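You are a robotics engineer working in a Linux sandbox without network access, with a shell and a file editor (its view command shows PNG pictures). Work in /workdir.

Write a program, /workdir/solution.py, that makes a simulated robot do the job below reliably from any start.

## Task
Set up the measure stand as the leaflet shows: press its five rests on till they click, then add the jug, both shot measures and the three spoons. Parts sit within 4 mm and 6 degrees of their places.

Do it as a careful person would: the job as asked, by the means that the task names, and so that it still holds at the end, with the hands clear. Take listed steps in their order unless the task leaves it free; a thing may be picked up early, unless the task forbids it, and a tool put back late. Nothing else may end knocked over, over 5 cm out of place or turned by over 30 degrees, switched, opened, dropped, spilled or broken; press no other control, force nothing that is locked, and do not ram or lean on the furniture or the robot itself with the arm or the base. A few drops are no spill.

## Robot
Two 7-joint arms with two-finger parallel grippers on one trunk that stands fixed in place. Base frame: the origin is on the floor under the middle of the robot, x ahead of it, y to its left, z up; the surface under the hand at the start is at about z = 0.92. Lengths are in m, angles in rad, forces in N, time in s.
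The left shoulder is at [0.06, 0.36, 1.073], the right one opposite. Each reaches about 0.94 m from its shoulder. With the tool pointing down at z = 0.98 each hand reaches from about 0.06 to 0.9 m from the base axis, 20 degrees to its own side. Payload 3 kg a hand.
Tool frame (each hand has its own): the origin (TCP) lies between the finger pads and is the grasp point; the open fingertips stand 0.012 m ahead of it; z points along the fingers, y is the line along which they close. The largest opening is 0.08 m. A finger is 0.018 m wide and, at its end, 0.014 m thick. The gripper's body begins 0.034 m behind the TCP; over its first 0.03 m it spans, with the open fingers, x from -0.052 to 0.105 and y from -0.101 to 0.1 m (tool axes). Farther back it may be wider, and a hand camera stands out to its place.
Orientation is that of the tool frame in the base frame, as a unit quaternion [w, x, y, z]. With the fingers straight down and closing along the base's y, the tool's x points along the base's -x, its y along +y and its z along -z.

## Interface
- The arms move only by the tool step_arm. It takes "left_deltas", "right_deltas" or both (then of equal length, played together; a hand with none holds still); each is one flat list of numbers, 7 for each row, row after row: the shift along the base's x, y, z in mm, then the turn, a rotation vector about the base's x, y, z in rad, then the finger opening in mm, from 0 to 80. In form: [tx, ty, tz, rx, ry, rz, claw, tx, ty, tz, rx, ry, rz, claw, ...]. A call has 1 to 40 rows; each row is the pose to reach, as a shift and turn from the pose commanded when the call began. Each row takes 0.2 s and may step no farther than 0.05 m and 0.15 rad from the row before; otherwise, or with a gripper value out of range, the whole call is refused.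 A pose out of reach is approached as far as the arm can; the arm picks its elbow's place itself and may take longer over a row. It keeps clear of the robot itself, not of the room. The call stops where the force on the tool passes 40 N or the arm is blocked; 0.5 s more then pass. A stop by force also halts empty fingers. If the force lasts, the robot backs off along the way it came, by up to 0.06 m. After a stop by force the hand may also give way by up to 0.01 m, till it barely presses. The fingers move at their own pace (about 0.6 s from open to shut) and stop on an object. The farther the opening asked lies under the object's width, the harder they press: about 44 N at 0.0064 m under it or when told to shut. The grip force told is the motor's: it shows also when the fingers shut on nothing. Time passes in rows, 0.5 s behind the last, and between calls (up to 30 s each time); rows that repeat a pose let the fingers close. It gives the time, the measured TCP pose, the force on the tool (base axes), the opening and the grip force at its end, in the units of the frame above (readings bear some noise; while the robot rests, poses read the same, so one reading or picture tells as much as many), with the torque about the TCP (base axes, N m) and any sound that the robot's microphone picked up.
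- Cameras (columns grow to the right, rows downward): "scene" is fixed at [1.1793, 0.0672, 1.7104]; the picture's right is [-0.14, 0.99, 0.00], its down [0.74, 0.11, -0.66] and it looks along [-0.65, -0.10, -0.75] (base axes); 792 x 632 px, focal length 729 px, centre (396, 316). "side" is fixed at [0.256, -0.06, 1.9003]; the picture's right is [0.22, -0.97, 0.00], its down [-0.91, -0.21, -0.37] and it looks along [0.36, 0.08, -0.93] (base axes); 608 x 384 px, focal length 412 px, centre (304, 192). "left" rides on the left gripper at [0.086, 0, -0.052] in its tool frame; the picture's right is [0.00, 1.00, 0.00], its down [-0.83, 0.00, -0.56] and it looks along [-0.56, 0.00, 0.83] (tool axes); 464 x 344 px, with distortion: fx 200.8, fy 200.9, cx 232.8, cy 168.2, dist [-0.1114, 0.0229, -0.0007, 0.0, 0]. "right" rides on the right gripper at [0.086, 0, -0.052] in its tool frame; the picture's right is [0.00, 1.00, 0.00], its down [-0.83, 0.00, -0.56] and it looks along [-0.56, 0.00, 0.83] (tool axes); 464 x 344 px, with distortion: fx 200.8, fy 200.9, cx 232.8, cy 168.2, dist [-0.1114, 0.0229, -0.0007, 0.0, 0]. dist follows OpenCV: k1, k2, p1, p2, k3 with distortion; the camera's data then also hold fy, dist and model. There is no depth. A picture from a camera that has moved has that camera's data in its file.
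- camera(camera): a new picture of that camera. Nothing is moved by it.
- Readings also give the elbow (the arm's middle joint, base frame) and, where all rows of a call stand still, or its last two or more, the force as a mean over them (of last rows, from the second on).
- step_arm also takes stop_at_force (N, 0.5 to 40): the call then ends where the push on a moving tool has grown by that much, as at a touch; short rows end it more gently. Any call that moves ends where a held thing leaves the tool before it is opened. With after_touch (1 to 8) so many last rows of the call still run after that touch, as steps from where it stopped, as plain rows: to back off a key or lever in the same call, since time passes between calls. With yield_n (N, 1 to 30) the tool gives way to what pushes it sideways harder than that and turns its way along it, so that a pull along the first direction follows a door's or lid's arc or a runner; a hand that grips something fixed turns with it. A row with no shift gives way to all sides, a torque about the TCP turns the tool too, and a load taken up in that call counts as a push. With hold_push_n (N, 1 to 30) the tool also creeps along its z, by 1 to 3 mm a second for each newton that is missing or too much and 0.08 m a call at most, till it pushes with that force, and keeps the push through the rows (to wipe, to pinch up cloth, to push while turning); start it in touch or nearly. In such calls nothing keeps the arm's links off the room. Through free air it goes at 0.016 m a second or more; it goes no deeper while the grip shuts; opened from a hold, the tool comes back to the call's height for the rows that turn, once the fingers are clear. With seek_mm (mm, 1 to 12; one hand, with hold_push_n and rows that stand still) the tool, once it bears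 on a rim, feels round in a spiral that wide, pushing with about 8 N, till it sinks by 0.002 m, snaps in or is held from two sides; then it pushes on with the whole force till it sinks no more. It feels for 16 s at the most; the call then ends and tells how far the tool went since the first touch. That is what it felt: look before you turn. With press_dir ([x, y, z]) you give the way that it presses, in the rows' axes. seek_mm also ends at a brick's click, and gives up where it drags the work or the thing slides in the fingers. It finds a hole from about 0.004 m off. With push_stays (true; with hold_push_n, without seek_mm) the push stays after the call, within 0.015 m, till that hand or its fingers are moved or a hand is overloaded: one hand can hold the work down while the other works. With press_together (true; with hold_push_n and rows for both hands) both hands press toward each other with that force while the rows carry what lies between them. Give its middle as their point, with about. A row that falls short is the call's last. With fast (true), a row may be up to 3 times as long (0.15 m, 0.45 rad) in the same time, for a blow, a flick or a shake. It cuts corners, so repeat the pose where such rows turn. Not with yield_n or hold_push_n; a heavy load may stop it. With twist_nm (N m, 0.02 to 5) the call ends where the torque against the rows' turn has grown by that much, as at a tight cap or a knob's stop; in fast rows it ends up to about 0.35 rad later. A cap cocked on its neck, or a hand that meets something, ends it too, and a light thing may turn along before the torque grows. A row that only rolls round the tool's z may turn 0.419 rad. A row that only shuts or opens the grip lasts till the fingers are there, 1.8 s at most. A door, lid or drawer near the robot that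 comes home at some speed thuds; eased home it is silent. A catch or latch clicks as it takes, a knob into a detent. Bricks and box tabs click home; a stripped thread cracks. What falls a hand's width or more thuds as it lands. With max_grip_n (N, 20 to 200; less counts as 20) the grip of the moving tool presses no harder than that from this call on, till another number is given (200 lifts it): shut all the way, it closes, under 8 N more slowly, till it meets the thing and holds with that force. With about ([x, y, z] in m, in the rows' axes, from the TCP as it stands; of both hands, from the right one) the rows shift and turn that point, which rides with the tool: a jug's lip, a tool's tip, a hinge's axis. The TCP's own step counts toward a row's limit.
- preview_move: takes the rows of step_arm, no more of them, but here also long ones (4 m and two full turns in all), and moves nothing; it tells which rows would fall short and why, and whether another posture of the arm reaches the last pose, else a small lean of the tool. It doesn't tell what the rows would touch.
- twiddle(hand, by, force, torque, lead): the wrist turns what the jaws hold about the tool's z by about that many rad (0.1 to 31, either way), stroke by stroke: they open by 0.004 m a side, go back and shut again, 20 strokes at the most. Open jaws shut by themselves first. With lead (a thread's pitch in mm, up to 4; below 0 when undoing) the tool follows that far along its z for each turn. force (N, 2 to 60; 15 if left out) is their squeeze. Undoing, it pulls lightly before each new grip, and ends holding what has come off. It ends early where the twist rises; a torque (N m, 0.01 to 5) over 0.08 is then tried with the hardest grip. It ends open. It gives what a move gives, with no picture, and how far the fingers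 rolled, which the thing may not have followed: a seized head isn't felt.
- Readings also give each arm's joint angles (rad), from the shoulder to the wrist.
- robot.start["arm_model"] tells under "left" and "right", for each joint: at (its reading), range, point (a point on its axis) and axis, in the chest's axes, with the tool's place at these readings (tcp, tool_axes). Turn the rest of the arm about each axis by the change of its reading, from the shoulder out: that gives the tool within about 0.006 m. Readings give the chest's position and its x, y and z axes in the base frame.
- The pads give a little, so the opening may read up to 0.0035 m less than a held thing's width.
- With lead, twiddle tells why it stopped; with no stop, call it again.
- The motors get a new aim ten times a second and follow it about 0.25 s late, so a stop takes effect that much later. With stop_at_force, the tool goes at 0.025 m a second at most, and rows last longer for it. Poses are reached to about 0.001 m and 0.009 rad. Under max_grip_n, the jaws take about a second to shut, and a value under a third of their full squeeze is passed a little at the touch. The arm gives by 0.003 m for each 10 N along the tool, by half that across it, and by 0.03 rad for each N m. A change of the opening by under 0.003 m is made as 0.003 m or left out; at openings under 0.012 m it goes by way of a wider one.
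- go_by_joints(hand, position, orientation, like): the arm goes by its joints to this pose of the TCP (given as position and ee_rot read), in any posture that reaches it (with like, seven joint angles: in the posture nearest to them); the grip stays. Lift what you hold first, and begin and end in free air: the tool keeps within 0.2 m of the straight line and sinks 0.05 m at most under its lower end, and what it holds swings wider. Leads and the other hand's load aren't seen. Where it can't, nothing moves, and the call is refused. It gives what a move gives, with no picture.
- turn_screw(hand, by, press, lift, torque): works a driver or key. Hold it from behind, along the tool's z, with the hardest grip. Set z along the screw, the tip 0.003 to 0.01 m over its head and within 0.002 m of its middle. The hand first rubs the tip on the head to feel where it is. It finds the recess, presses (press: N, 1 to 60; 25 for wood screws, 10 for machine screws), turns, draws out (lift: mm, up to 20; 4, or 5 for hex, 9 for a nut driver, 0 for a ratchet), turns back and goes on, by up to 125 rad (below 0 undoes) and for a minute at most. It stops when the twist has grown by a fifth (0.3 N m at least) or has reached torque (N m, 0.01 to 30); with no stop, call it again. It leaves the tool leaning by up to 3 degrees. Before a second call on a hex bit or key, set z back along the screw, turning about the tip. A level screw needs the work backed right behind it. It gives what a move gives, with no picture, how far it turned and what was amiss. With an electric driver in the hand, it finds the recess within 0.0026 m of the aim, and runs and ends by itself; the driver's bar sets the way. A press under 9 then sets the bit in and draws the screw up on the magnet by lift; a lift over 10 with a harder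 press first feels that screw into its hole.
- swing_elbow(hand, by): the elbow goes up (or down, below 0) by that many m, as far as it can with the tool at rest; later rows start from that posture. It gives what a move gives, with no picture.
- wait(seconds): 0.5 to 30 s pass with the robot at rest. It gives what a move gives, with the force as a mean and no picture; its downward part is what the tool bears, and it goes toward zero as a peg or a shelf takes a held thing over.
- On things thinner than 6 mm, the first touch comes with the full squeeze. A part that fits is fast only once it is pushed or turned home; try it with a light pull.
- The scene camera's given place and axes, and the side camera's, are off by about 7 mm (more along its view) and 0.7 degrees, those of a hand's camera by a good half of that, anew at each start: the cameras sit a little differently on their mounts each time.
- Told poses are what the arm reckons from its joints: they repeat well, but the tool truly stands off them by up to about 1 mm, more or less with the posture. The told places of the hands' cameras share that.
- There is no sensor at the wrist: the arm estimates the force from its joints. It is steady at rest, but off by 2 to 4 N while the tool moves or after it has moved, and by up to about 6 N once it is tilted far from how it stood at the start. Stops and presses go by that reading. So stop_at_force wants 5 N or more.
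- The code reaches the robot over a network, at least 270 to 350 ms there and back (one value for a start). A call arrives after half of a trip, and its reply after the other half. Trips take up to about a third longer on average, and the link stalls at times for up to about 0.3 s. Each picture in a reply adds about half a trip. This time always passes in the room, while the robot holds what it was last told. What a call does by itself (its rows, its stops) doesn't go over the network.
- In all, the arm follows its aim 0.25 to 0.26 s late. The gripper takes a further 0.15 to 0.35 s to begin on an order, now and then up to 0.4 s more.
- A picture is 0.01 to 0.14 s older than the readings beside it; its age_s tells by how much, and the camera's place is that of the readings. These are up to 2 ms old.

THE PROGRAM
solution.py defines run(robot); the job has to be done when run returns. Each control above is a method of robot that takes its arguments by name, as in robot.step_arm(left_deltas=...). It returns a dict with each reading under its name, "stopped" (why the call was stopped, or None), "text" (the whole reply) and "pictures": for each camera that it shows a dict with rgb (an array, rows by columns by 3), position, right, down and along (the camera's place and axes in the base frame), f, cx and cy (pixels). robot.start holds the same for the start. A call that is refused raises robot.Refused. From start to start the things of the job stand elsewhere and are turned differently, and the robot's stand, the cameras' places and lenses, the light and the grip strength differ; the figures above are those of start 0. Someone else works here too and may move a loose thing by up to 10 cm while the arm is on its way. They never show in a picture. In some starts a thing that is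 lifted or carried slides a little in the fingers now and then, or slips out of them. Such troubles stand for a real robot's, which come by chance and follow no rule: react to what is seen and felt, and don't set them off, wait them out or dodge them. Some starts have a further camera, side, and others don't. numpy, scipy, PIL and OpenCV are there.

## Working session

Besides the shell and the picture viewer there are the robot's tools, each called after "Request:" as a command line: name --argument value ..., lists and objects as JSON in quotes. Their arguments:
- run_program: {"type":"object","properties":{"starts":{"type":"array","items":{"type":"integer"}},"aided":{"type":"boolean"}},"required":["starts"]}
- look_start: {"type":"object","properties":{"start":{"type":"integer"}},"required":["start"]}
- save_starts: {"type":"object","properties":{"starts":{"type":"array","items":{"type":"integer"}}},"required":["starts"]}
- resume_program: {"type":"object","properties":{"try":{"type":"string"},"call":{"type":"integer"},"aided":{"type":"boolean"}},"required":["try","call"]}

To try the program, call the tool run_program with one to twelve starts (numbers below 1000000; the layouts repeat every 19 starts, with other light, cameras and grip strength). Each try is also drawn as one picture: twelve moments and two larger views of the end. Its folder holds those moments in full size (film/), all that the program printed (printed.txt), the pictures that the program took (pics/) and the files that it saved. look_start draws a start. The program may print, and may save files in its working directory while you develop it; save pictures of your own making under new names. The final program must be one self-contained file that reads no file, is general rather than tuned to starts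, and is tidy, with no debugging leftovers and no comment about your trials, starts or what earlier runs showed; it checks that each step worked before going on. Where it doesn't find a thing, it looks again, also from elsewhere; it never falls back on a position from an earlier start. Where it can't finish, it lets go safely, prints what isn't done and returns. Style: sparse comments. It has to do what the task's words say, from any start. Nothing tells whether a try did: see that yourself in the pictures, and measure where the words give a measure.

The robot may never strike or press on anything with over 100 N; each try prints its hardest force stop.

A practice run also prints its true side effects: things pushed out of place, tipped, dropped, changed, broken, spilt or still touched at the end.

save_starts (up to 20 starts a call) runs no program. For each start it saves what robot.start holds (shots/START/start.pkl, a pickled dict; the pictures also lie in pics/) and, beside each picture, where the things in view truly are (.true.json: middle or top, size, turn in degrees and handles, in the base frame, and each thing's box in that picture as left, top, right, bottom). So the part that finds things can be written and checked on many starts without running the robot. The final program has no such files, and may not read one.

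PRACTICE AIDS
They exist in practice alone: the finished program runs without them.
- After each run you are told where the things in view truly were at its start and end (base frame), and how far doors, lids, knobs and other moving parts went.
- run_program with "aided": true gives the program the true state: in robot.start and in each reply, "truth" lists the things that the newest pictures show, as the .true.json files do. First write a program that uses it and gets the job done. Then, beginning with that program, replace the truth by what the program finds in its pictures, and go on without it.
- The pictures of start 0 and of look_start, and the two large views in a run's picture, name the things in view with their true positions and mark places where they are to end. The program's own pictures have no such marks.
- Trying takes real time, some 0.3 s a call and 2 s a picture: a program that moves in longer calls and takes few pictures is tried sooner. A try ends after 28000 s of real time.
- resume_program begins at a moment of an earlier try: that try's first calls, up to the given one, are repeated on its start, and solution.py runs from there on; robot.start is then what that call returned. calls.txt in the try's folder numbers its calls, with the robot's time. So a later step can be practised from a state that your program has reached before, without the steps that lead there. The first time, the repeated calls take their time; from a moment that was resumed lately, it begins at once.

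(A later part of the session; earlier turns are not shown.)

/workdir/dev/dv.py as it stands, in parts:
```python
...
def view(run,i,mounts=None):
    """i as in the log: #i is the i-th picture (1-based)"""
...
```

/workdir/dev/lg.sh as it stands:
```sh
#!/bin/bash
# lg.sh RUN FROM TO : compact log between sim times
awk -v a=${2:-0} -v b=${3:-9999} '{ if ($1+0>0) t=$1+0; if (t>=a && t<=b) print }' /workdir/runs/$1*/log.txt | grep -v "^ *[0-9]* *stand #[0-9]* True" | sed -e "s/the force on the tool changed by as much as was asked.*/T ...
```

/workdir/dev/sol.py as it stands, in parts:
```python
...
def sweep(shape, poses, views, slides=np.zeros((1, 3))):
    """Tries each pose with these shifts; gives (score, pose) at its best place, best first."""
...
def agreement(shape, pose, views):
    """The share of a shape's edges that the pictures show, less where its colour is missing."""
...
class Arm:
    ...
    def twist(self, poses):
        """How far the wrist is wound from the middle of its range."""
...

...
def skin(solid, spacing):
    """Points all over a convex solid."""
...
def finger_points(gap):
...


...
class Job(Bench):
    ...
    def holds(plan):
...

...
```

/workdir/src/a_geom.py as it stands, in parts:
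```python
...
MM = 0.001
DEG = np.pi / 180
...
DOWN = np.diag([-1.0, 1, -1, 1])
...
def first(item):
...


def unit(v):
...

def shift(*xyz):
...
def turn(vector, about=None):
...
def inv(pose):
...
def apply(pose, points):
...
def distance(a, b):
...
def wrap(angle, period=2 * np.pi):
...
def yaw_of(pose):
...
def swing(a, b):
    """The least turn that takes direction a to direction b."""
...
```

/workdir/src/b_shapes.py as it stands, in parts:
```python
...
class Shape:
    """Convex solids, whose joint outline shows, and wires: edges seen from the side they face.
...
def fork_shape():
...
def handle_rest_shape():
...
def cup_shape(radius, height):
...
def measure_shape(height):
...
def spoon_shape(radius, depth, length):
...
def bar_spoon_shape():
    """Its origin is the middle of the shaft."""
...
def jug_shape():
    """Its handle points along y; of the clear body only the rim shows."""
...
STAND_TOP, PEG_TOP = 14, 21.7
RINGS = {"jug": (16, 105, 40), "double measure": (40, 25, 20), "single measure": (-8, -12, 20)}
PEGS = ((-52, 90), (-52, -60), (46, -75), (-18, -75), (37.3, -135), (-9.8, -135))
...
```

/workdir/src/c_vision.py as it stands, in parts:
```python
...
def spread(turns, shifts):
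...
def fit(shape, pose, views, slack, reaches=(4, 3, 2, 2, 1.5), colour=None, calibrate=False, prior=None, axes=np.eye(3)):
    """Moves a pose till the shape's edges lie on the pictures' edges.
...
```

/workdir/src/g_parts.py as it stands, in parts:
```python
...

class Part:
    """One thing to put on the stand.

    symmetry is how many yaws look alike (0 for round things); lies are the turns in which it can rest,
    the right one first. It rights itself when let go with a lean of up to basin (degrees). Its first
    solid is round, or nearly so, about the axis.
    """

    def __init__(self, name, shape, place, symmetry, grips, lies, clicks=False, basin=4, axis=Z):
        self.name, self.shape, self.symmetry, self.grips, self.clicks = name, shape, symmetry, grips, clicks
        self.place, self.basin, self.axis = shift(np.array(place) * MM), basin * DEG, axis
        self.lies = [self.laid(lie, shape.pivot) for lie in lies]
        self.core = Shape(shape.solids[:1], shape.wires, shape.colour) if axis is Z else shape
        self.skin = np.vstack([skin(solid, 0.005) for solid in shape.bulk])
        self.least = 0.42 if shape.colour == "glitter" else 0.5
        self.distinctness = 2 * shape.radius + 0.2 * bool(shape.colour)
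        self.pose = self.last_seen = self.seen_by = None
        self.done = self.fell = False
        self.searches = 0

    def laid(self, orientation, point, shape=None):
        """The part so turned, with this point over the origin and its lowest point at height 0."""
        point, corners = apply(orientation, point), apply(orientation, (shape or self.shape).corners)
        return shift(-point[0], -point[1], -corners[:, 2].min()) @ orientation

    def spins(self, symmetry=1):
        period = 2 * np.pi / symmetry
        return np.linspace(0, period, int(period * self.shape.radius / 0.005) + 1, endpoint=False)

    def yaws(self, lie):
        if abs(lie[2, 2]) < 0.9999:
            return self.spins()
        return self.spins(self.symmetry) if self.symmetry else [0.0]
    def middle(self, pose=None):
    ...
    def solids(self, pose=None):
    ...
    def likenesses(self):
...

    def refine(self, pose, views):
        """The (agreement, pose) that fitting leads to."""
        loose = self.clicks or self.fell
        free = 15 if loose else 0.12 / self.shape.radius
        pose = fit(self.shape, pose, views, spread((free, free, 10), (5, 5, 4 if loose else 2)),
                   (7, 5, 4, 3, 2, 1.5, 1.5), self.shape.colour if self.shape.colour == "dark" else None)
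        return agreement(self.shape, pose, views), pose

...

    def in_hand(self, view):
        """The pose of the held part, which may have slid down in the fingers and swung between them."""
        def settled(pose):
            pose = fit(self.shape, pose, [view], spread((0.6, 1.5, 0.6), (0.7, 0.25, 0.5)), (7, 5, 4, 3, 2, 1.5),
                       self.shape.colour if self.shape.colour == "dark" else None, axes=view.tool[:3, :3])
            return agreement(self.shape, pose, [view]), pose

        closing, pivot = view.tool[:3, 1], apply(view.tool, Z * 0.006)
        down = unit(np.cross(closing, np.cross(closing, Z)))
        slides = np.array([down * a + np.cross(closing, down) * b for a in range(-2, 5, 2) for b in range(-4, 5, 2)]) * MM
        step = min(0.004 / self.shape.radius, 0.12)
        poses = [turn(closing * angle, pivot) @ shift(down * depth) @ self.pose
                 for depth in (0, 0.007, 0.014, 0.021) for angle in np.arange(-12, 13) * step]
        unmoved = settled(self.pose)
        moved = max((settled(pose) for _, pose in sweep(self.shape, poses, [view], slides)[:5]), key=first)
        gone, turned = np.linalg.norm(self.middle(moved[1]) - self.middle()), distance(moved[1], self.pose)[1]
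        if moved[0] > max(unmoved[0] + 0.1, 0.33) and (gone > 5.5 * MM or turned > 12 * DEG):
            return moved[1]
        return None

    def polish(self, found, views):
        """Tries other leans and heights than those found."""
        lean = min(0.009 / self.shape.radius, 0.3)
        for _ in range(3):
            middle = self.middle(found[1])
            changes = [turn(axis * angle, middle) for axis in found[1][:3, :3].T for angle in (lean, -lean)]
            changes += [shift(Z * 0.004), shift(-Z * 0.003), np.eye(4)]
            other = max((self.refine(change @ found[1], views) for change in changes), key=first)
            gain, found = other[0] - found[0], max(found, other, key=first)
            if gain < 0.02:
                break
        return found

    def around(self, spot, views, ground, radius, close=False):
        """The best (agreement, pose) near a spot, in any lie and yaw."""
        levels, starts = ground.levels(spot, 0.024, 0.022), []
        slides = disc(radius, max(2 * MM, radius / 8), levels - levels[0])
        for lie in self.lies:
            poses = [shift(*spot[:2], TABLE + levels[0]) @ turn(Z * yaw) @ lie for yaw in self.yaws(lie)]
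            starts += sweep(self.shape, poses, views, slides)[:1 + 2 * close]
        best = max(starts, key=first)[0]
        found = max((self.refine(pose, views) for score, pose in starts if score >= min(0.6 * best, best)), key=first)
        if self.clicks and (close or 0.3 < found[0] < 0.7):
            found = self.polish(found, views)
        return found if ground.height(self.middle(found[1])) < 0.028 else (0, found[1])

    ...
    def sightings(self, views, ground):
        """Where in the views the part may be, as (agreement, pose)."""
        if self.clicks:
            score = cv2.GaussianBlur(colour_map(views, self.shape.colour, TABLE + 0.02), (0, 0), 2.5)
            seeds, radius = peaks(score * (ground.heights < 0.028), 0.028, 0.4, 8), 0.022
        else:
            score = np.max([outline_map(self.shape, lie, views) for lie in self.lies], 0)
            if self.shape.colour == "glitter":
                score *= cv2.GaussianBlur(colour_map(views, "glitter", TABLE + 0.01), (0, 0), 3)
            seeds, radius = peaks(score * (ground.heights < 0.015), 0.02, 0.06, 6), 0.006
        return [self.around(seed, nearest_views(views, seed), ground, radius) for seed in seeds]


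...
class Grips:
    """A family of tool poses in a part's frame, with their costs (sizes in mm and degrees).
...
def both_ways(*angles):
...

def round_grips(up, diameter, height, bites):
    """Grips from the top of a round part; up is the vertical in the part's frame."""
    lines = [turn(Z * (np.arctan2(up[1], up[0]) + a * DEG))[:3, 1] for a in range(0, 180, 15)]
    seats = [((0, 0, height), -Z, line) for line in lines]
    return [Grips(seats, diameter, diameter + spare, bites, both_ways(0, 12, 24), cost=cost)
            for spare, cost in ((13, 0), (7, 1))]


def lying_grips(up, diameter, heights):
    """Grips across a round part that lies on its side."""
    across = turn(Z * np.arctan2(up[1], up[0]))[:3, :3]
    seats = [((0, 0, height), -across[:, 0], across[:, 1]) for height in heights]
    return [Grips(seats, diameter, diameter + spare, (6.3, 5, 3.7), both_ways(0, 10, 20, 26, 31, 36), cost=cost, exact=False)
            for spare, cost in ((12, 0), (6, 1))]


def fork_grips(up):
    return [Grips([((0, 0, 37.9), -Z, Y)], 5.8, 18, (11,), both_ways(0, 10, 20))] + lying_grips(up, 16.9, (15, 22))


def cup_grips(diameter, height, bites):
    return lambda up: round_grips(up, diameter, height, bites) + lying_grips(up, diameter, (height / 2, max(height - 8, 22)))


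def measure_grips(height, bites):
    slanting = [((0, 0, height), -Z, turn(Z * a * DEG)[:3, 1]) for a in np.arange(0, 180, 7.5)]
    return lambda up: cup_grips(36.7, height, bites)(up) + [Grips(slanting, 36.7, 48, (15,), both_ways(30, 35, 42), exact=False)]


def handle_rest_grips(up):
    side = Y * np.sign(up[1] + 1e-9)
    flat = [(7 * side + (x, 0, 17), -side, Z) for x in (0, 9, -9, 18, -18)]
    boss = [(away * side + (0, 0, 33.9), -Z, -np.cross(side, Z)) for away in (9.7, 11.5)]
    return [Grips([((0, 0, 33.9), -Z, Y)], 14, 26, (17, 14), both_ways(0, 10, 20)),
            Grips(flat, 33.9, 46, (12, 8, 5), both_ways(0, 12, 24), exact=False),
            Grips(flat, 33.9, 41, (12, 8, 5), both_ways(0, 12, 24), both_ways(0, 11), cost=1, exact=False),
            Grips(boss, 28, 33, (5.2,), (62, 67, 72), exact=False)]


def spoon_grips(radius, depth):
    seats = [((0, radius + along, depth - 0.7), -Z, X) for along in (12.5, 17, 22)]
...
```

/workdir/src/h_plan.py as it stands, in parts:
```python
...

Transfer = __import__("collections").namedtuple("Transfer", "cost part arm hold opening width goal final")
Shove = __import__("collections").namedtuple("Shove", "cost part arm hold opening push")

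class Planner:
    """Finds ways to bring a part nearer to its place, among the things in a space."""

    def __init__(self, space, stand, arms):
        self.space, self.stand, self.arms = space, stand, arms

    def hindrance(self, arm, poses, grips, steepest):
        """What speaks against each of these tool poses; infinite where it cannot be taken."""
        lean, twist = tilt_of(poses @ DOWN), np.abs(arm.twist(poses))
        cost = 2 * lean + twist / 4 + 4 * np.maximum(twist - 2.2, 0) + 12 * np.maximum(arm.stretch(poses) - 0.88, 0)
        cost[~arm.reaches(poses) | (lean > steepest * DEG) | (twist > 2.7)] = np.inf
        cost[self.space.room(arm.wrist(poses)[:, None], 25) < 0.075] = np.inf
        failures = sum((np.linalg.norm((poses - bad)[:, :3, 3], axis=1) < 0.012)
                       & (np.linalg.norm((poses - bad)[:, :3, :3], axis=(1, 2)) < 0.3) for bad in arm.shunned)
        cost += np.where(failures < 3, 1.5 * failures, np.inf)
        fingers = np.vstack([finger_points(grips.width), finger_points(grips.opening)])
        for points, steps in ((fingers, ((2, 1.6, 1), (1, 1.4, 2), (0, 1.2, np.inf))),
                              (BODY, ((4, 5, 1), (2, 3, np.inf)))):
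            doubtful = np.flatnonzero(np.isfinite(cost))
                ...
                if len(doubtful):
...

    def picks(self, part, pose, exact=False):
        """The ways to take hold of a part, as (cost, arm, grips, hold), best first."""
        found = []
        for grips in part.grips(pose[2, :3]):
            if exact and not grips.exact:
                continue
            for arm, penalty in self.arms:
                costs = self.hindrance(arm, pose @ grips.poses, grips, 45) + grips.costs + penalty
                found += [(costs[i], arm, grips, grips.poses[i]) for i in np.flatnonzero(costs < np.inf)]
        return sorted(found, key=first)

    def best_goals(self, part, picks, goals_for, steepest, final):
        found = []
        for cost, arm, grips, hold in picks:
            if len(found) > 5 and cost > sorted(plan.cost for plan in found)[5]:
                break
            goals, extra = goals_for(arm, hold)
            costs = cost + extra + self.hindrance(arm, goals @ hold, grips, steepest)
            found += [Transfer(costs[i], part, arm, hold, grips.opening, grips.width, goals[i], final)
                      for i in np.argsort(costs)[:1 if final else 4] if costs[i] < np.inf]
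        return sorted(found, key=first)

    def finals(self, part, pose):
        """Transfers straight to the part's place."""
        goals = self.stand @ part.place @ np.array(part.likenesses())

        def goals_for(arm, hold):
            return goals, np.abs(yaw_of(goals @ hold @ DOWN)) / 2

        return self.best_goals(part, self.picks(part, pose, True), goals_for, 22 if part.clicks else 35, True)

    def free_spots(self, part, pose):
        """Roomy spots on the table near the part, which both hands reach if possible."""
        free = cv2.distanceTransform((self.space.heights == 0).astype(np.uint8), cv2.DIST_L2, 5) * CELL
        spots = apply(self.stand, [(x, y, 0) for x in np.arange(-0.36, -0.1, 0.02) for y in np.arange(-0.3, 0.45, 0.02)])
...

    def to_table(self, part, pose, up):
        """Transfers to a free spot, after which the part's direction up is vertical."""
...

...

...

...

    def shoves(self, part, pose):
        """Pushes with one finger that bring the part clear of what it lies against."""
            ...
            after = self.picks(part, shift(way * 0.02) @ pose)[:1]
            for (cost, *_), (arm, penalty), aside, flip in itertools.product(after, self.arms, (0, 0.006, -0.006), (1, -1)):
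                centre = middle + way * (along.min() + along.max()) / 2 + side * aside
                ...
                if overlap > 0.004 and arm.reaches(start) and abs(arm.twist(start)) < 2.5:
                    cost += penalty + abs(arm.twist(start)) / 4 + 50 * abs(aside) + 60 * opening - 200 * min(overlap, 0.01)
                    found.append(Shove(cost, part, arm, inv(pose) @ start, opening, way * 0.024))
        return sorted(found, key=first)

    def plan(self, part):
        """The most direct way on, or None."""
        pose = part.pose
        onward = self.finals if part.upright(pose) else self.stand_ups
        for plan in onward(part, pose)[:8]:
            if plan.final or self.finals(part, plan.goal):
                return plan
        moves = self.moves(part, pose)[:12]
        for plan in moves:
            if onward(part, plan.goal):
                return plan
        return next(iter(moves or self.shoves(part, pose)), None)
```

```bash
cd /workdir && python3 - <<'EOF'
import re
p='src/g_parts.py'; s=open(p).read()
a=s.index('class Part:'); b=s.index('    def laid(')
s=s[:a]+'''class Part:
    """One thing to put on the stand.

    symmetry is how many yaws look alike (0 for round things). lies are the turns in which it usually
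    rests, the right one first, and odd_lies those that a fall may add; sides masks the directions that
    are up in the wrong lies. It settles when let go with a lean of up to basins (degrees: the right way
    up, on a side). Its first solid is round, or nearly so, about the axis.
    """

    def __init__(self, name, shape, place, symmetry, grips, lies, odd_lies, sides, basins, clicks=False, axis=Z):
        self.name, self.shape, self.symmetry, self.grips, self.clicks = name, shape, symmetry, grips, clicks
        self.place, self.sides, self.basins, self.axis = shift(np.array(place) * MM), sides, np.array(basins) * DEG, axis
        self.lies, self.odd_lies = ([self.laid(lie, shape.pivot) for lie in group] for group in (lies, odd_lies))
        self.core = Shape(shape.solids[:1], shape.wires, shape.colour) if axis is Z else shape
        self.skin = np.vstack([skin(solid, 0.005) for solid in shape.bulk])
        self.least = 0.42 if shape.colour == "glitter" else 0.5
        self.distinctness = 2 * shape.radius + 0.2 * bool(shape.colour)
        self.pose = self.last_pose = self.seen_by = None
        self.done = self.fell = False
        self.steps = self.searches = self.slides = 0

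    def possible_lies(self):
        return self.lies + self.odd_lies * self.fell

'''+s[b:]
a=s.index('    def in_hand('); b=s.index('    def polish(')
s=s[:a]+'''    def slid(self, view):
        """The held part's pose if it has slid down in the fingers or swung between them, else None."""
        def settled(pose):
            pose = fit(self.shape, pose, [view], spread(2, 1.2), (5, 4, 3, 2, 1.5),
                       self.shape.colour if self.shape.colour == "dark" else None)
            return agreement(self.shape, pose, [view]), pose

        closing, pivot = view.tool[:3, 1], apply(view.tool, Z * 0.006)
        down = unit(np.cross(closing, np.cross(closing, Z)))
        slides = np.array([down * a + np.cross(closing, down) * b for a in range(-2, 5, 2) for b in range(-4, 5, 2)]) * MM
        step = min(0.004 / self.shape.radius, 0.12)
        poses = [turn(closing * angle, pivot) @ shift(down * depth) @ self.pose
                 for depth in (0, 0.007, 0.014, 0.021) for angle in np.arange(-12, 13) * step]
        unmoved = settled(self.pose)
        moved = max((settled(pose) for _, pose in sweep(self.shape, poses, [view], slides)[:5]), key=first)
        gone, turned = np.linalg.norm(self.middle(moved[1]) - self.middle()), distance(moved[1], self.pose)[1]
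        if moved[0] > max(unmoved[0] + 0.12, 0.38) and (gone > 5.5 * MM or turned > 12 * DEG):
            return moved[1]
        return None

'''+s[b:]
s=s.replace('''        for lie in self.lies:
            poses = [shift(*spot''','''        for lie in self.possible_lies():
            poses = [shift(*spot''')
s=s.replace("for lie in self.lies], 0)","for lie in self.possible_lies()], 0)")
s=s.replace('''    def refine(self, pose, views):''','''    def clear_of_palm(self, holds):
        points = (self.skin[::4] - holds[:, None, :3, 3]) @ holds[:, :3, :3]
        return (points[..., 2] > np.where(np.abs(points[..., 0]) < 0.036, -0.032, -0.043)).all(1)

    def refine(self, pose, views):''')
a=s.index('def round_grips(')
s=s[:a]+'''def round_grips(up, diameter, height, bites):
    """Grips from the upper end of a round part; up is the vertical in the part's frame."""
    lines = [turn(Z * (np.arctan2(up[1], up[0]) + a * DEG))[:3, 1] for a in range(0, 180, 15)]
    seats = [((0, 0, height), -Z, line) if up[2] > 0 else ((0, 0, 0), Z, line) for line in lines]
    return [Grips(seats, diameter, diameter + spare, bites, both_ways(0, 12, 24), cost=cost, exact=up[2] > 0)
            for spare, cost in ((13, 0), (7, 1))] + [
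        Grips(seats, diameter, diameter + 11, bites[-1:], both_ways(30, 35, 42), exact=False)]


def loose_grips(up, points, closing, width, bites, rolls=(0,)):
    """Grips from above along this line of closing, for a part that lies any way up."""
    seats = [(point, unit(np.cross(closing, np.cross(closing, up))), closing) for point in points]
    return [Grips(seats, width, width + spare, bites, both_ways(0, 10, 20, 26, 31, 36), rolls, cost, False)
            for spare, cost in ((12, 0), (6, 1))]


def lying_grips(up, diameter, heights):
    across = turn(Z * np.arctan2(up[1], up[0]))[:3, 1]
    return loose_grips(up, [(0, 0, height) for height in heights], across, diameter, (6.3, 5, 3.7))


def fork_grips(up):
    return [Grips([((0, 0, 37.9), -Z, Y)], 5.8, 18, (11,), both_ways(0, 10, 20))] + lying_grips(up, 16.9, (15, 22, 8))


def cup_grips(diameter, height, bites):
    return lambda up: round_grips(up, diameter, height, bites) + lying_grips(up, diameter, (height / 2, height - 7))


def handle_rest_grips(up):
    side, along = Y * np.sign(up[1] + 1e-9), (0, 9, -9, 18, -18, 30, -30)
    flat = [(7 * side + (x, 0, 17), -side, Z) for x in along[:5]]
    boss = [(away * side + (0, 0, 33.9), -Z, -np.cross(side, Z)) for away in (9.7, 11.5)]
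    return [Grips([((0, 0, 33.9), -Z, Y)], 14, 26, (17, 14), both_ways(0, 10, 20)),
            Grips(flat, 33.9, 46, (12, 8, 5), both_ways(0, 12, 24), exact=False),
            Grips(flat, 33.9, 41, (12, 8, 5), both_ways(0, 12, 24), both_ways(0, 11), cost=1, exact=False),
            Grips(boss, 28, 33, (5.2,), (62, 67, 72), exact=False),
            *loose_grips(up, [(x, 0, 15) for x in along], Y, 14, (0, -5), both_ways(0, 15))]


def spoon_grips(radius, depth):
    """The handle by its edges; a spoon that lies face down or on edge, by the dome of its bowl."""
    def grips(up):
        handle = [(0, radius + along, depth - 0.7) for along in (12.5, 17, 22, 32, 42, 52, 62)]
        dome = [((0, 0, depth - 2.2), Z, turn(Z * a * DEG)[:3, 1]) for a in (0, 25, -25, 60, -60, 90)]
        found = [Grips([(point, -Z, X) for point in handle[:3]], 14.6, 24, (8, 6.3, 4.6),
                       both_ways(0, 6, 12), both_ways(0, 8, 16, 20))]
        if up[2] < 0.95:
            found += loose_grips(up, handle, X, 14.6, (8, 5), both_ways(0, 15))
        if up[2] < 0.5:
            found += [Grips(dome, 2 * radius, 2 * radius + spare, (0, -1.5), both_ways(0, 15, 28, 35, 50, 70, 90),
                            cost=cost, exact=False) for spare, cost in ((11, 0), (6, 1))]
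        return found

    return grips


def bar_spoon_grips(up):
    """The shaft; to roll it over, the disc at its end."""
    top = unit(up * (X + Z))
    found = [Grips([((0, along, 0), -Z, X)], 3.6, 18, (7, 5), both_ways(0, 8), both_ways(0, 12), abs(along) / 20)
             for along in (5, -20, 30)]
    found += [Grips([((0, along, 0), -top, np.cross(Y, top))], 3.6, 18, (7, 4.5), (0,), both_ways(0, 15), abs(along) / 15, False)
              for along in (5, -20, 30, -45, 60)]
    return found + [Grips([((0, 135.8, 0) + top * 12.8, -top, Y)], 2, 14, (8.5,), both_ways(15, 28, 35), cost=2, exact=False)]


def jug_grips(up):
    """Pinches of the wall, clear of the handle and the spout."""
    wall = [turn(Z * a * DEG) @ shift(49.3, 0, 108) @ turn(Y * 6.5 * DEG) for a in (-30, 0, 30, 55, 125, 150, 180, 210)]
    return [Grips([(w[:3, 3], -w[:3, 2], w[:3, 0]) for w in wall], 2.5, 20, (24,), both_ways(0, 12))]


def make_parts():
    """The parts in the leaflet's order."""
    upright, side, over = np.eye(4), turn(X * np.pi / 2), turn(Y * np.pi)

    def fork(peg):
        lies = [upright] + [side @ turn(Z * roll * DEG) for roll in (0, 45, 90, 135)]
        return Part("fork rest", fork_shape(), (*peg, STAND_TOP), 2, fork_grips, lies, [], X + Y, (4, 15), True)

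    def cup(name, peg, radius, height, bites):
        return Part(name, cup_shape(radius, height), (*peg, STAND_TOP), 0, cup_grips(2 * radius, height, bites),
                    [upright, turn(X * 22 * DEG), side], [over], X + Y, (35, 10), True)

    def spoon(name, peg, radius, depth, length, height, dip):
        return Part(name, spoon_shape(radius, depth, length), (*peg, height), 1, spoon_grips(radius, depth),
                    [turn(-X * dip * DEG)], [over], Z, (88, 0))

    def measure(name, height, bites, basins):
        return Part(name, measure_shape(height), (*RINGS[name][:2], STAND_TOP), 0, cup_grips(36.7, height, bites),
                    [upright], [side], X + Y, basins)

    return [
        fork(PEGS[0]),
        fork(PEGS[1]),
        Part("handle rest", handle_rest_shape(), (14, -75, STAND_TOP), 2, handle_rest_grips,
             [upright, side], [over], Y, (4, 55), True, X),
        cup("small cup", PEGS[5], 16.4, 21, (16, 12, 9)),
        cup("large cup", PEGS[4], 21.4, 18, (13.5, 10.5, 8)),
        spoon("tablespoon", PEGS[4], 19.9, 21, 89.8, 23.3, 12.4),
        spoon("teaspoon", PEGS[5], 13.9, 14, 83.8, 30.2, 9.1),
        Part("bar spoon", bar_spoon_shape(), (-52, -1, 40.1), 1, bar_spoon_grips,
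             [turn(X * 1.4 * DEG)], [over @ turn(-X * 2.6 * DEG)], X + Z, (88, 0), axis=Y),
        measure("single measure", 26.3, (15, 12), (30, 20)),
        measure("double measure", 76.3, (26, 18), (8, 45)),
        Part("jug", jug_shape(), (*RINGS["jug"][:2], STAND_TOP), 1, jug_grips, [upright], [], Z, (10, 0)),
    ]


'''
open(p,'w').write(s)

p='src/h_plan.py'; s=open(p).read()
a=s.index('Transfer = '); b=s.index('class Planner:')
s=s[:a]+'''@dataclasses.dataclass
class Plan:
    """A hold is the tool's pose in the part's frame. The part is let go at the goal and settles at
    the outcome; with no goal it is only shoved there."""
    cost: float
    part: Part
    arm: Arm
    hold: np.ndarray
    width: float
    opening: float
    goal: np.ndarray
    outcome: np.ndarray
    final: bool = False


def cheapest(plans):
    return sorted(plans, key=lambda plan: plan.cost)


'''+s[b:]
s=s.replace("def hindrance(self, arm, poses, grips, steepest):","def hindrance(self, arm, poses, gaps, steepest):")
s=s.replace("fingers = np.vstack([finger_points(grips.width), finger_points(grips.opening)])","fingers = np.vstack([finger_points(gap) for gap in gaps])")
a=s.index('    def picks('); b=s.index('    def free_spots(')
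s=s[:a]+'''    def picks(self, part, pose, exact=False):
        """The ways to take hold of a part, as plans without a goal, best first."""
        found = []
        for grips in part.grips(pose[2, :3]):
            if exact and not grips.exact:
                continue
            for arm, penalty in self.arms:
                costs = self.hindrance(arm, pose @ grips.poses, (grips.width, grips.opening), 45) + grips.costs + penalty
                free = np.flatnonzero(costs < np.inf)
                found += [Plan(costs[i], part, arm, grips.poses[i], grips.width, grips.opening, None, pose)
                          for i in free[part.clear_of_palm(grips.poses[free])]]
        return cheapest(found)

    def best_goals(self, picks, goals_for, steepest, final):
        found = []
        for plan in picks:
            if len(found) > 5 and plan.cost > cheapest(found)[5].cost:
                break
            goals, outcomes, extra = goals_for(plan.hold)
            costs = plan.cost + extra + self.hindrance(plan.arm, goals @ plan.hold, (plan.width, plan.opening), steepest)
            found += [dataclasses.replace(plan, cost=costs[i], goal=goals[i], outcome=outcomes[i], final=final)
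                      for i in np.argsort(costs)[:1 if final else 4] if costs[i] < np.inf]
        return cheapest(found)

    def finals(self, part, pose):
        """Transfers straight to the part's place."""
        goals = self.stand @ part.place @ np.array(part.likenesses())

        def goals_for(hold):
            return goals, goals, np.abs(yaw_of(goals @ hold @ DOWN)) / 2

        return self.best_goals(self.picks(part, pose, True), goals_for, 22 if part.clicks else 35, True)

'''+s[b:]
a=s.index('    def to_table('); b=s.index('    def shoves(')
s=s[:a]+'''    def to_table(self, part, pose, picks, up, basin):
        """Transfers to a free spot, where the part settles with this direction of it up."""
        spots = self.free_spots(part, pose)
        if not spots:
            return []
        level = swing(pose[:3, :3] @ up, Z) @ pose
        leans = np.unique(np.minimum(np.array([0, 0.5, 0.85, 1]) * basin, np.arccos(np.clip(up @ pose[2, :3], -1, 1))))
        releases = [(lean, drop) for lean in leans for drop in ((0, 0.008, 0.016, 0.024) if lean > 1 else (0,))]
        yaws = wrap(np.arange(24) * np.pi / 12)
        places = np.array([shift(spot) @ turn(Z * yaw) for spot in spots for yaw in yaws])
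        extra = np.array([rank + abs(yaw) / 3 + 5 * lean ** 2 + 100 * drop
                          for lean, drop in releases for rank in range(len(spots)) for yaw in yaws])
        outcomes = np.tile(places @ part.laid(level, part.shape.middle), (len(releases), 1, 1))

        def goals_for(hold):
            axis = unit(np.cross((level @ hold)[:3, 2], -Z))
            rests = [shift(Z * drop) @ part.laid(turn(axis * lean) @ level, part.shape.middle) for lean, drop in releases]
            return np.vstack([places @ rest for rest in rests]), outcomes, extra

        return self.best_goals(picks, goals_for, 74, False)

    def stand_ups(self, part, pose, picks=None):
        return self.to_table(part, pose, picks or self.picks(part, pose), part.lies[0][2, :3], part.basins[0])

    def lay_downs(self, part, pose, picks=None):
        """Transfers to a free spot that leave a part which is not upright on its nearest side."""
        if pose[2, 2] > 0.8:
            return []
        ups = [pose[2, :3] * part.sides]
        if np.linalg.norm(ups[0]) < 0.3:
            ups = [way * part.sides for way in (X, -X, Y, -Y, -Z) if way @ part.sides]
        picks = picks or self.picks(part, pose)
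        return cheapest(plan for up in ups for plan in self.to_table(part, pose, picks, unit(up), part.basins[1]))

    def moves(self, part, pose, picks=None):
        return self.stand_ups(part, pose, picks) or self.lay_downs(part, pose, picks)

'''+s[b:]
s=s.replace("for (cost, *_), (arm, penalty), aside, flip in","for then, (arm, penalty), aside, flip in")
s=s.replace('''                    cost += penalty + abs(arm.twist(start)) / 4 + 50 * abs(aside) + 60 * opening - 200 * min(overlap, 0.01)
                    found.append(Shove(cost, part, arm, inv(pose) @ start, opening, way * 0.024))
        return sorted(found, key=first)''','''                    cost = penalty + abs(arm.twist(start)) / 4 + 50 * abs(aside) + 60 * opening - 200 * min(overlap, 0.01)
                    found.append(Plan(then.cost + cost, part, arm, inv(pose) @ start, opening, opening, None, then.outcome))
        return cheapest(found)''')
a=s.index('    def plan(')
s=s[:a]+'''    def plan(self, part):
        """The most direct way on, or None."""
        detours = self.finals(part, part.pose)
        if detours:
            return detours[0]
        for step, onward in ((self.stand_ups, self.finals), (self.lay_downs, self.stand_ups)):
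            plans = step(part, part.pose)[:10]
            for plan in plans:
                if onward(part, plan.outcome):
                    return plan
            detours += plans
        return next(iter(detours or self.shoves(part, part.pose)), None)


'''
open(p,'w').write(s)
EOF
cat dev/t_plan.py | head -60
```

```text
import sys; sys.path.insert(0,'/workdir/dev'); sys.path.insert(0,'/workdir')
from t_find import *
import pickle,types
class FakeRobot: start=pickle.load(open('/workdir/shots/0/start.pkl','rb'))
R=pickle.load(open('/workdir/dev/close.pkl','rb'))
def desc(pl):
    if isinstance(pl,Shove): return 'SHOVE%s(%.1f)'%(pl.arm.hand[0],pl.cost)
    a=pl.part.pose@pl.hold; b=pl.goal@pl.hold
    return '%s%s(%.1f l%d>%d)'%('F' if pl.final else 'U' if pl.part.upright(pl.goal) and not pl.part.upright(pl.part.pose) else 'M',pl.arm.hand[0],pl.cost,tilt_of(a@DOWN)/DEG,tilt_of(b@DOWN)/DEG)
def one(f):
    n=int(re.search(r'start(\d+)',f)[1])
    if sys.argv[1:] and str(n) not in sys.argv[1:]: return
    A=loadrun(f); S=A[0].stand; B=find_slab(BOARD,'beech',[v for v in A if v.tag=='survey'])
    rig=Rig(FakeRobot); parts=make_parts(); t=time.time(); out=''
    for g,i,name,p,a in sorted(R,key=lambda r:-r[3][1,3]):
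        if g==f: [q for q in parts if q.name==name and q.pose is None][0].pose=p
    for part in parts:
        if part.pose is None: continue
        out+=' | '+part.name[:2]+' '
        for k in range(5):
            sp=Space(S,[apply(S,s) for s in STAND_BULK]+[apply(B,s) for s in BOARD.bulk]+[s for q in parts if q is not part and q.pose is not None for s in q.solids()])
            pl=Planner(sp,S,[(a,0) for a in rig.arms.values()]).plan(part)
            if pl is None:
                def PL(skip): return Planner(Space(S,[apply(S,s) for s in STAND_BULK]+[apply(B,s) for s in BOARD.bulk]+[s for q in parts if q not in skip and q.pose is not None for s in q.solids()]),S,[(a,0) for a in rig.arms.values()])
                for o in sorted([q for q in parts if q is not part and q.pose is not None and not q.done],key=lambda q:np.linalg.norm(q.middle()-part.middle()))[:3]:
                    if PL([o,part]).plan(part):
                        m=PL([o]).moves(o,o.pose)
                        if m: out+='['+o.name[:2]+desc(m[0])+']'; o.pose=m[0].goal; pl='n'; break
                if pl=='n': continue
            if pl is None: out+='NONE!!!'; part.pose=S@part.place; break
            out+=desc(pl)
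            if isinstance(pl,Shove): part.pose=shift(pl.push*0.85)@part.pose
            else:
                part.pose=pl.goal
                if pl.final: part.done=True; break
    print(n,out,'%.0fs'%(time.time()-t),flush=True)
if __name__=='__main__':
    from multiprocessing import Pool
    Pool(2).map(one,sorted(glob.glob('/workdir/runs/00[89]*/shots.pkl')),1)
```

```bash
cd /workdir && for r in 38 41 42 45; do W=175 dev/lg.sh 013_start$r | grep -E "^ *[0-9]+ +(\. |pressed|FINAL)|!!!!" | grep -v "sf: 6" | sed -e 's/c[0-9.]* (.*) -> //' | head -34; echo; done | cut -c1-175
```

```text
 156 FINAL fork rest r (-52.0 90.0 52.9 y0.0 t0.0) w6/18
 186     . r {sf: 7} (-51.8 90.0 55.1 y-0.3 t0.4) F [-1.0, 0.6, 1.2] TOUCH
 188     . r {hp: 30} (-52.3 90.5 53.5 y-0.4 t0.2) F [-9.5, -3.0, 30.7]  snap 
 188   pressed [-0.3  0.5  0.6]
 202 FINAL fork rest r (-52.0 -60.0 52.9 y0.0 t0.0) w6/18
 216     . r {} (-172.7 -47.0 60.3 y-2.7 t0.1) F [-0.1, -0.6, 0.6] the held thing left the tool; the commanded pose is now the measured o  
!!!! The fork rest: stopped in row 1 (right hand): the held thing left the tool
 227 FINAL fork rest r (-52.0 -60.0 54.3 y0.0 t10.0) w6/18
 253     . r {sf: 7} (-52.3 -59.4 56.0 y-0.2 t10.0) F [-1.1, 0.5, 1.7] TOUCH
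 256     . r {hp: 30} (-52.0 -59.1 54.6 y-0.2 t9.9) F [-10.9, -2.5, 29.4]  snap 
 256   pressed [-0.   0.9  0.3]
 319 FINAL handle rest r (14.0 -75.0 42.9 y0.0 t0.0) w14/26
 351     . r {sf: 7} (13.7 -74.9 42.7 y0.1 t0.3) F [0.0, -0.8, 0.3] TOUCH
 354     . r {hp: 30} (13.5 -74.4 41.7 y0.1 t0.4) F [-8.1, -5.2, 29.9]  snap 
 354   pressed [-0.5  0.6 -1.2]
 368 FINAL small cup r (-9.8 -135.0 31.0 y9.7 t0.0) w33/46
 396     . r {sf: 7} (-9.9 -134.7 38.1 y9.4 t0.3) F [-0.6, -0.9, 1.6] TOUCH
 414     . r {hp: 30, seek: 4} (-10.5 -133.8 32.2 y8.3 t0.5) F [2.5, -0.9, 7.2]   [[-0.0008, 0.0008, -0.0002]]
 417     . r {hp: 30} (-10.2 -133.9 31.0 y9.8 t0.6) F [-7.5, -4.4, 31.2]  snap 
 417   pressed [-0.4  1.1  0. ]
 431 FINAL large cup r (37.3 -135.0 30.5 y11.2 t0.0) w43/56
 461     . r {sf: 7} (36.6 -134.8 30.3 y11.1 t0.1) F [0.5, 0.0, 0.2] TOUCH
 464     . r {hp: 30} (36.3 -134.5 28.8 y11.1 t0.5) F [-13.4, -1.1, 30.4]  snap 
 464   pressed [-1.   0.5 -1.7]
!!!! On the way to a viewpoint: the right arm fell short
!!!! On the way to a viewpoint: the right arm fell short
!!!! The tablespoon: the right arm cannot go that way
!!!! On the way to a viewpoint: the right arm fell short
!!!! On the way to a viewpoint: the right arm fell short
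!!!! The tablespoon: the right arm cannot go that way
 639 FINAL tablespoon r (35.0 -102.6 51.6 y90.8 t17.1) w15/24
 661     . r {} (16.7 -81.0 84.7 y91.0 t16.7) F [0.8, -0.6, -0.1] the held thing left the tool; the commanded pose is now the measured o  
!!!! The tablespoon: stopped in row 19 (right hand): the held thing left the tool
!!!! Stopped: the tablespoon is not to be found

 157 FINAL fork rest r (-52.0 90.0 52.9 y0.0 t0.0) w6/18
 186     . r {sf: 7} (-51.8 89.9 54.7 y-0.2 t0.4) F [-1.8, -1.9, 5.0] TOUCH
 188     . r {hp: 30} (-51.4 89.5 51.9 y-0.3 t0.8) F [-10.2, -7.4, 29.6]  snap 
 188   pressed [ 0.6 -0.5 -1. ]
 202 FINAL fork rest r (-52.0 -60.0 52.9 y0.0 t0.0) w6/18
 230     . r {sf: 7} (-51.4 -59.5 61.1 y0.3 t0.3) F [-2.1, -1.8, 3.2] TOUCH
 236     . r {hp: 30, seek: 4} (-55.0 -59.4 52.6 y0.2 t0.3) F [-2.1, -1.7, 4.7] SANK snap [[-0.0035, 0.0, -0.0086]]
 236   pressed [-3.   0.5 -0.3]
!!!! The handle rest: it is not where it was
 398 FINAL handle rest r (14.0 -75.0 42.9 y0.0 t0.0) w14/26
 428     . r {sf: 7} (13.7 -75.7 43.8 y-0.3 t0.2) F [-0.4, -0.4, 2.5] TOUCH
 430     . r {hp: 30} (14.3 -75.9 42.4 y-0.3 t0.1) F [-9.6, -5.0, 30.4]  snap 
 430   pressed [ 0.3 -0.9 -0.5]
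 444 FINAL small cup r (-9.8 -135.0 31.0 y5.0 t0.0) w33/46
 468     . r {sf: 7} (-9.0 -134.8 38.6 y5.1 t0.3) F [-2.9, -1.1, 1.2] TOUCH
 472     . r {hp: 30, seek: 4} (-10.6 -135.6 30.4 y5.1 t1.0) F [-3.1, -0.6, 2.0] SANK snap [[-0.0016, -0.0005, -0.0081]]
 472   pressed [-0.8 -0.6 -0.6]
 484 FINAL large cup r (37.3 -135.0 30.5 y10.1 t0.0) w43/56
 516     . r {hp: 30} (38.2 -135.8 27.4 y9.9 t1.0) F [-9.8, -2.2, 29.9]  snap 
 516   pressed [ 0.9 -0.8 -3.1]
 532 FINAL tablespoon r (34.8 -102.6 52.3 y91.7 t19.9) w15/24
 583 FINAL teaspoon r (-9.8 -104.1 49.1 y90.0 t12.0) w15/24
 633 FINAL bar spoon r (-52.0 -21.0 48.2 y90.0 t8.0) w4/18
 761 FINAL single measure r (-8.0 -12.0 37.3 y38.9 t0.0) w37/50
 797     . r {hp: 8, seek: 4} (-7.6 -11.6 37.5 y38.8 t0.3) F [0.1, -0.9, 2.9] SANK  [[0.0006, 0.0003, -0.0081]]
 818 FINAL double measure r (40.0 25.0 76.3 y10.6 t0.0) w37/50
 847     . r {hp: 8, seek: 4} (40.3 22.8 76.1 y10.6 t0.2) F [-1.5, -0.4, 2.2] SANK  [[-0.0004, -0.0029, -0.008]]
 874 FINAL jug l (-25.5 81.0 110.1 y-60.0 t6.5) w2/20
 915 FINAL jug l (-25.5 81.0 110.1 y-60.0 t6.5) w2/20
!!!! Not done: bar spoon, jug

 261 FINAL fork rest l (-52.0 90.0 52.9 y0.0 t0.0) w6/18
 287     . l {sf: 7} (-52.0 90.0 55.0 y0.0 t0.0) F [-0.2, 0.1, 2.2] TOUCH
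 290     . l {hp: 30} (-51.9 89.8 53.6 y0.1 t0.6) F [-9.4, 6.7, 30.4]  snap 
 290   pressed [ 0.1 -0.2  0.7]
 426 FINAL fork rest r (-52.0 -60.0 52.9 y0.0 t0.0) w6/18
 452     . r {sf: 7} (-51.8 -59.7 64.0 y0.1 t0.3) F [0.8, 0.5, -0.5] TOUCH
 456     . r {hp: 30, seek: 4} (-52.6 -59.8 55.8 y0.1 t0.5) F [-2.0, -1.7, 1.1] SANK snap [[-0.001, -0.0001, -0.0082]]
 456   pressed [-0.6  0.2  2.9]
!!!! The handle rest: the left arm cannot go that way
!!!! The handle rest: the left arm cannot go that way
!!!! The handle rest: the left arm cannot go that way
!!!! The handle rest: the left arm fell short
!!!! The handle rest: the left arm cannot go that way
 582 FINAL handle rest r (14.0 -75.0 42.9 y0.0 t0.0) w14/26
 613     . r {sf: 7} (14.5 -74.2 50.7 y0.2 t0.1) F [0.0, -0.1, -1.4] TOUCH
 618     . r {hp: 30, seek: 4} (13.3 -76.6 42.8 y-0.3 t0.3) F [-2.8, -0.5, 0.8] SANK snap [[-0.0008, -0.0021, -0.0078]]
 618   pressed [-0.7 -1.6 -0.1]
 631 FINAL small cup r (-9.8 -135.0 31.0 y2.7 t0.0) w33/46
 658     . r {sf: 7} (-9.4 -135.5 49.4 y2.7 t0.3) F [1.2, -0.4, -0.3] TOUCH
 669     . r {hp: 30, seek: 4} (-18.9 -134.0 41.8 y2.7 t0.5) F [-1.1, -0.3, 0.3] the force on the tool passed its limit at 40 N (the readings are from  snap [[-0.0094, 0.0015,
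 669   pressed [-9.1  0.9 10.8]
 682 FINAL large cup r (37.3 -135.0 30.5 y12.9 t0.0) w43/56
 717     . r {hp: 30} (37.6 -135.8 28.6 y12.8 t0.3) F [-12.7, -6.8, 29.1]  snap 
 717   pressed [ 0.3 -0.8 -1.9]
 762 FINAL tablespoon r (35.3 -102.6 50.6 y91.7 t19.9) w15/24
 812 FINAL teaspoon r (-9.8 -104.1 48.4 y90.0 t6.0) w15/24
 860 FINAL bar spoon r (-52.0 4.0 45.1 y90.0 t0.0) w4/18
 918 FINAL single measure l (-8.0 -12.0 37.3 y-33.4 t0.0) w37/50
 980 FINAL double measure r (40.0 25.0 77.9 y17.2 t12.0) w37/50
1043 FINAL jug l (-11.5 144.3 110.1 y35.0 t6.5) w2/20
1087     . l {hp: 8, seek: 4} (-8.4 149.9 110.5 y34.7 t8.4) F [-6.2, -0.8, 9.7]   [[0.0025, 0.005, -0.0041]]
!!!! Not done: tablespoon

 156 FINAL fork rest r (-52.0 90.0 52.9 y0.0 t0.0) w6/18
 180     . r {sf: 7} (-51.9 89.5 54.8 y0.3 t0.1) F [1.1, 0.6, 0.5] TOUCH
 183     . r {hp: 30} (-52.7 89.3 53.2 y0.3 t0.6) F [-9.2, -6.8, 32.0]  snap 
 183   pressed [-0.7 -0.7  0.3]
 338 FINAL fork rest r (-52.0 -60.0 52.9 y0.0 t0.0) w6/18
 366     . r {sf: 7} (-52.4 -60.4 54.2 y0.0 t0.3) F [1.0, 0.5, 0.2] TOUCH
 369     . r {hp: 30} (-52.7 -60.7 52.9 y0.0 t0.3) F [-10.7, -4.6, 28.4]  snap 
 369   pressed [-0.7 -0.7  0. ]
!!!! The handle rest: the fingers met something on the way down
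 474 FINAL handle rest r (14.0 -75.0 42.9 y0.0 t0.0) w14/26
 513     . r {sf: 7} (13.9 -75.7 54.4 y0.0 t0.1) F [0.4, -0.8, 0.3] TOUCH
 531     . r {hp: 30, seek: 4} (13.1 -75.3 53.5 y0.7 t0.4) F [2.3, -2.6, 7.6]   [[-0.0007, 0.0003, -0.0005]]
 536     . r {sf: 7} (13.7 -74.9 52.5 y0.1 t0.2) F [0.2, 2.0, -2.0] TOUCH
 554     . r {hp: 30, seek: 4} (10.7 -73.2 51.6 y-1.1 t0.5) F [4.2, -7.4, 9.5]   [[-0.0039, 0.0019, -0.0009]]
 554   pressed [-3.3  1.7  8.7]
 567 FINAL small cup r (-9.8 -135.0 31.0 y9.6 t0.0) w33/46
 592     . r {sf: 7} (-9.6 -134.8 39.1 y9.9 t0.2) F [0.5, 1.4, -0.4] TOUCH
 598     . r {hp: 30, seek: 4} (-13.4 -135.3 31.2 y9.9 t0.7) F [2.1, 2.3, 1.2] SANK snap [[-0.0037, -0.0005, -0.008]]
 598   pressed [-3.6 -0.3  0.2]
 611 FINAL large cup r (37.3 -135.0 30.5 y13.2 t0.0) w43/56
 646     . r {hp: 30} (37.6 -135.5 30.0 y13.3 t0.9) F [-7.9, -2.2, 29.9]  snap 
 646   pressed [ 0.2 -0.5 -0.5]
 662 FINAL tablespoon r (35.0 -102.6 51.6 y90.8 t17.1) w15/24
 722 FINAL teaspoon r (-9.8 -104.1 50.1 y90.0 t6.0) w15/24
 741     . r {} (-115.1 107.5 84.5 y90.9 t12.3) F [0.9, 0.1, -0.7] the held thing left the tool; the commanded pose is now the measured o  
!!!! The teaspoon: stopped in row 5 (right hand): the held thing left the tool
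1474 FINAL teaspoon r (-9.8 -99.1 47.5 y90.0 t0.0) w15/24
!!!! The teaspoon: it is not where it was
!!!! On the way to a viewpoint: the left arm fell short
!!!! ne
```

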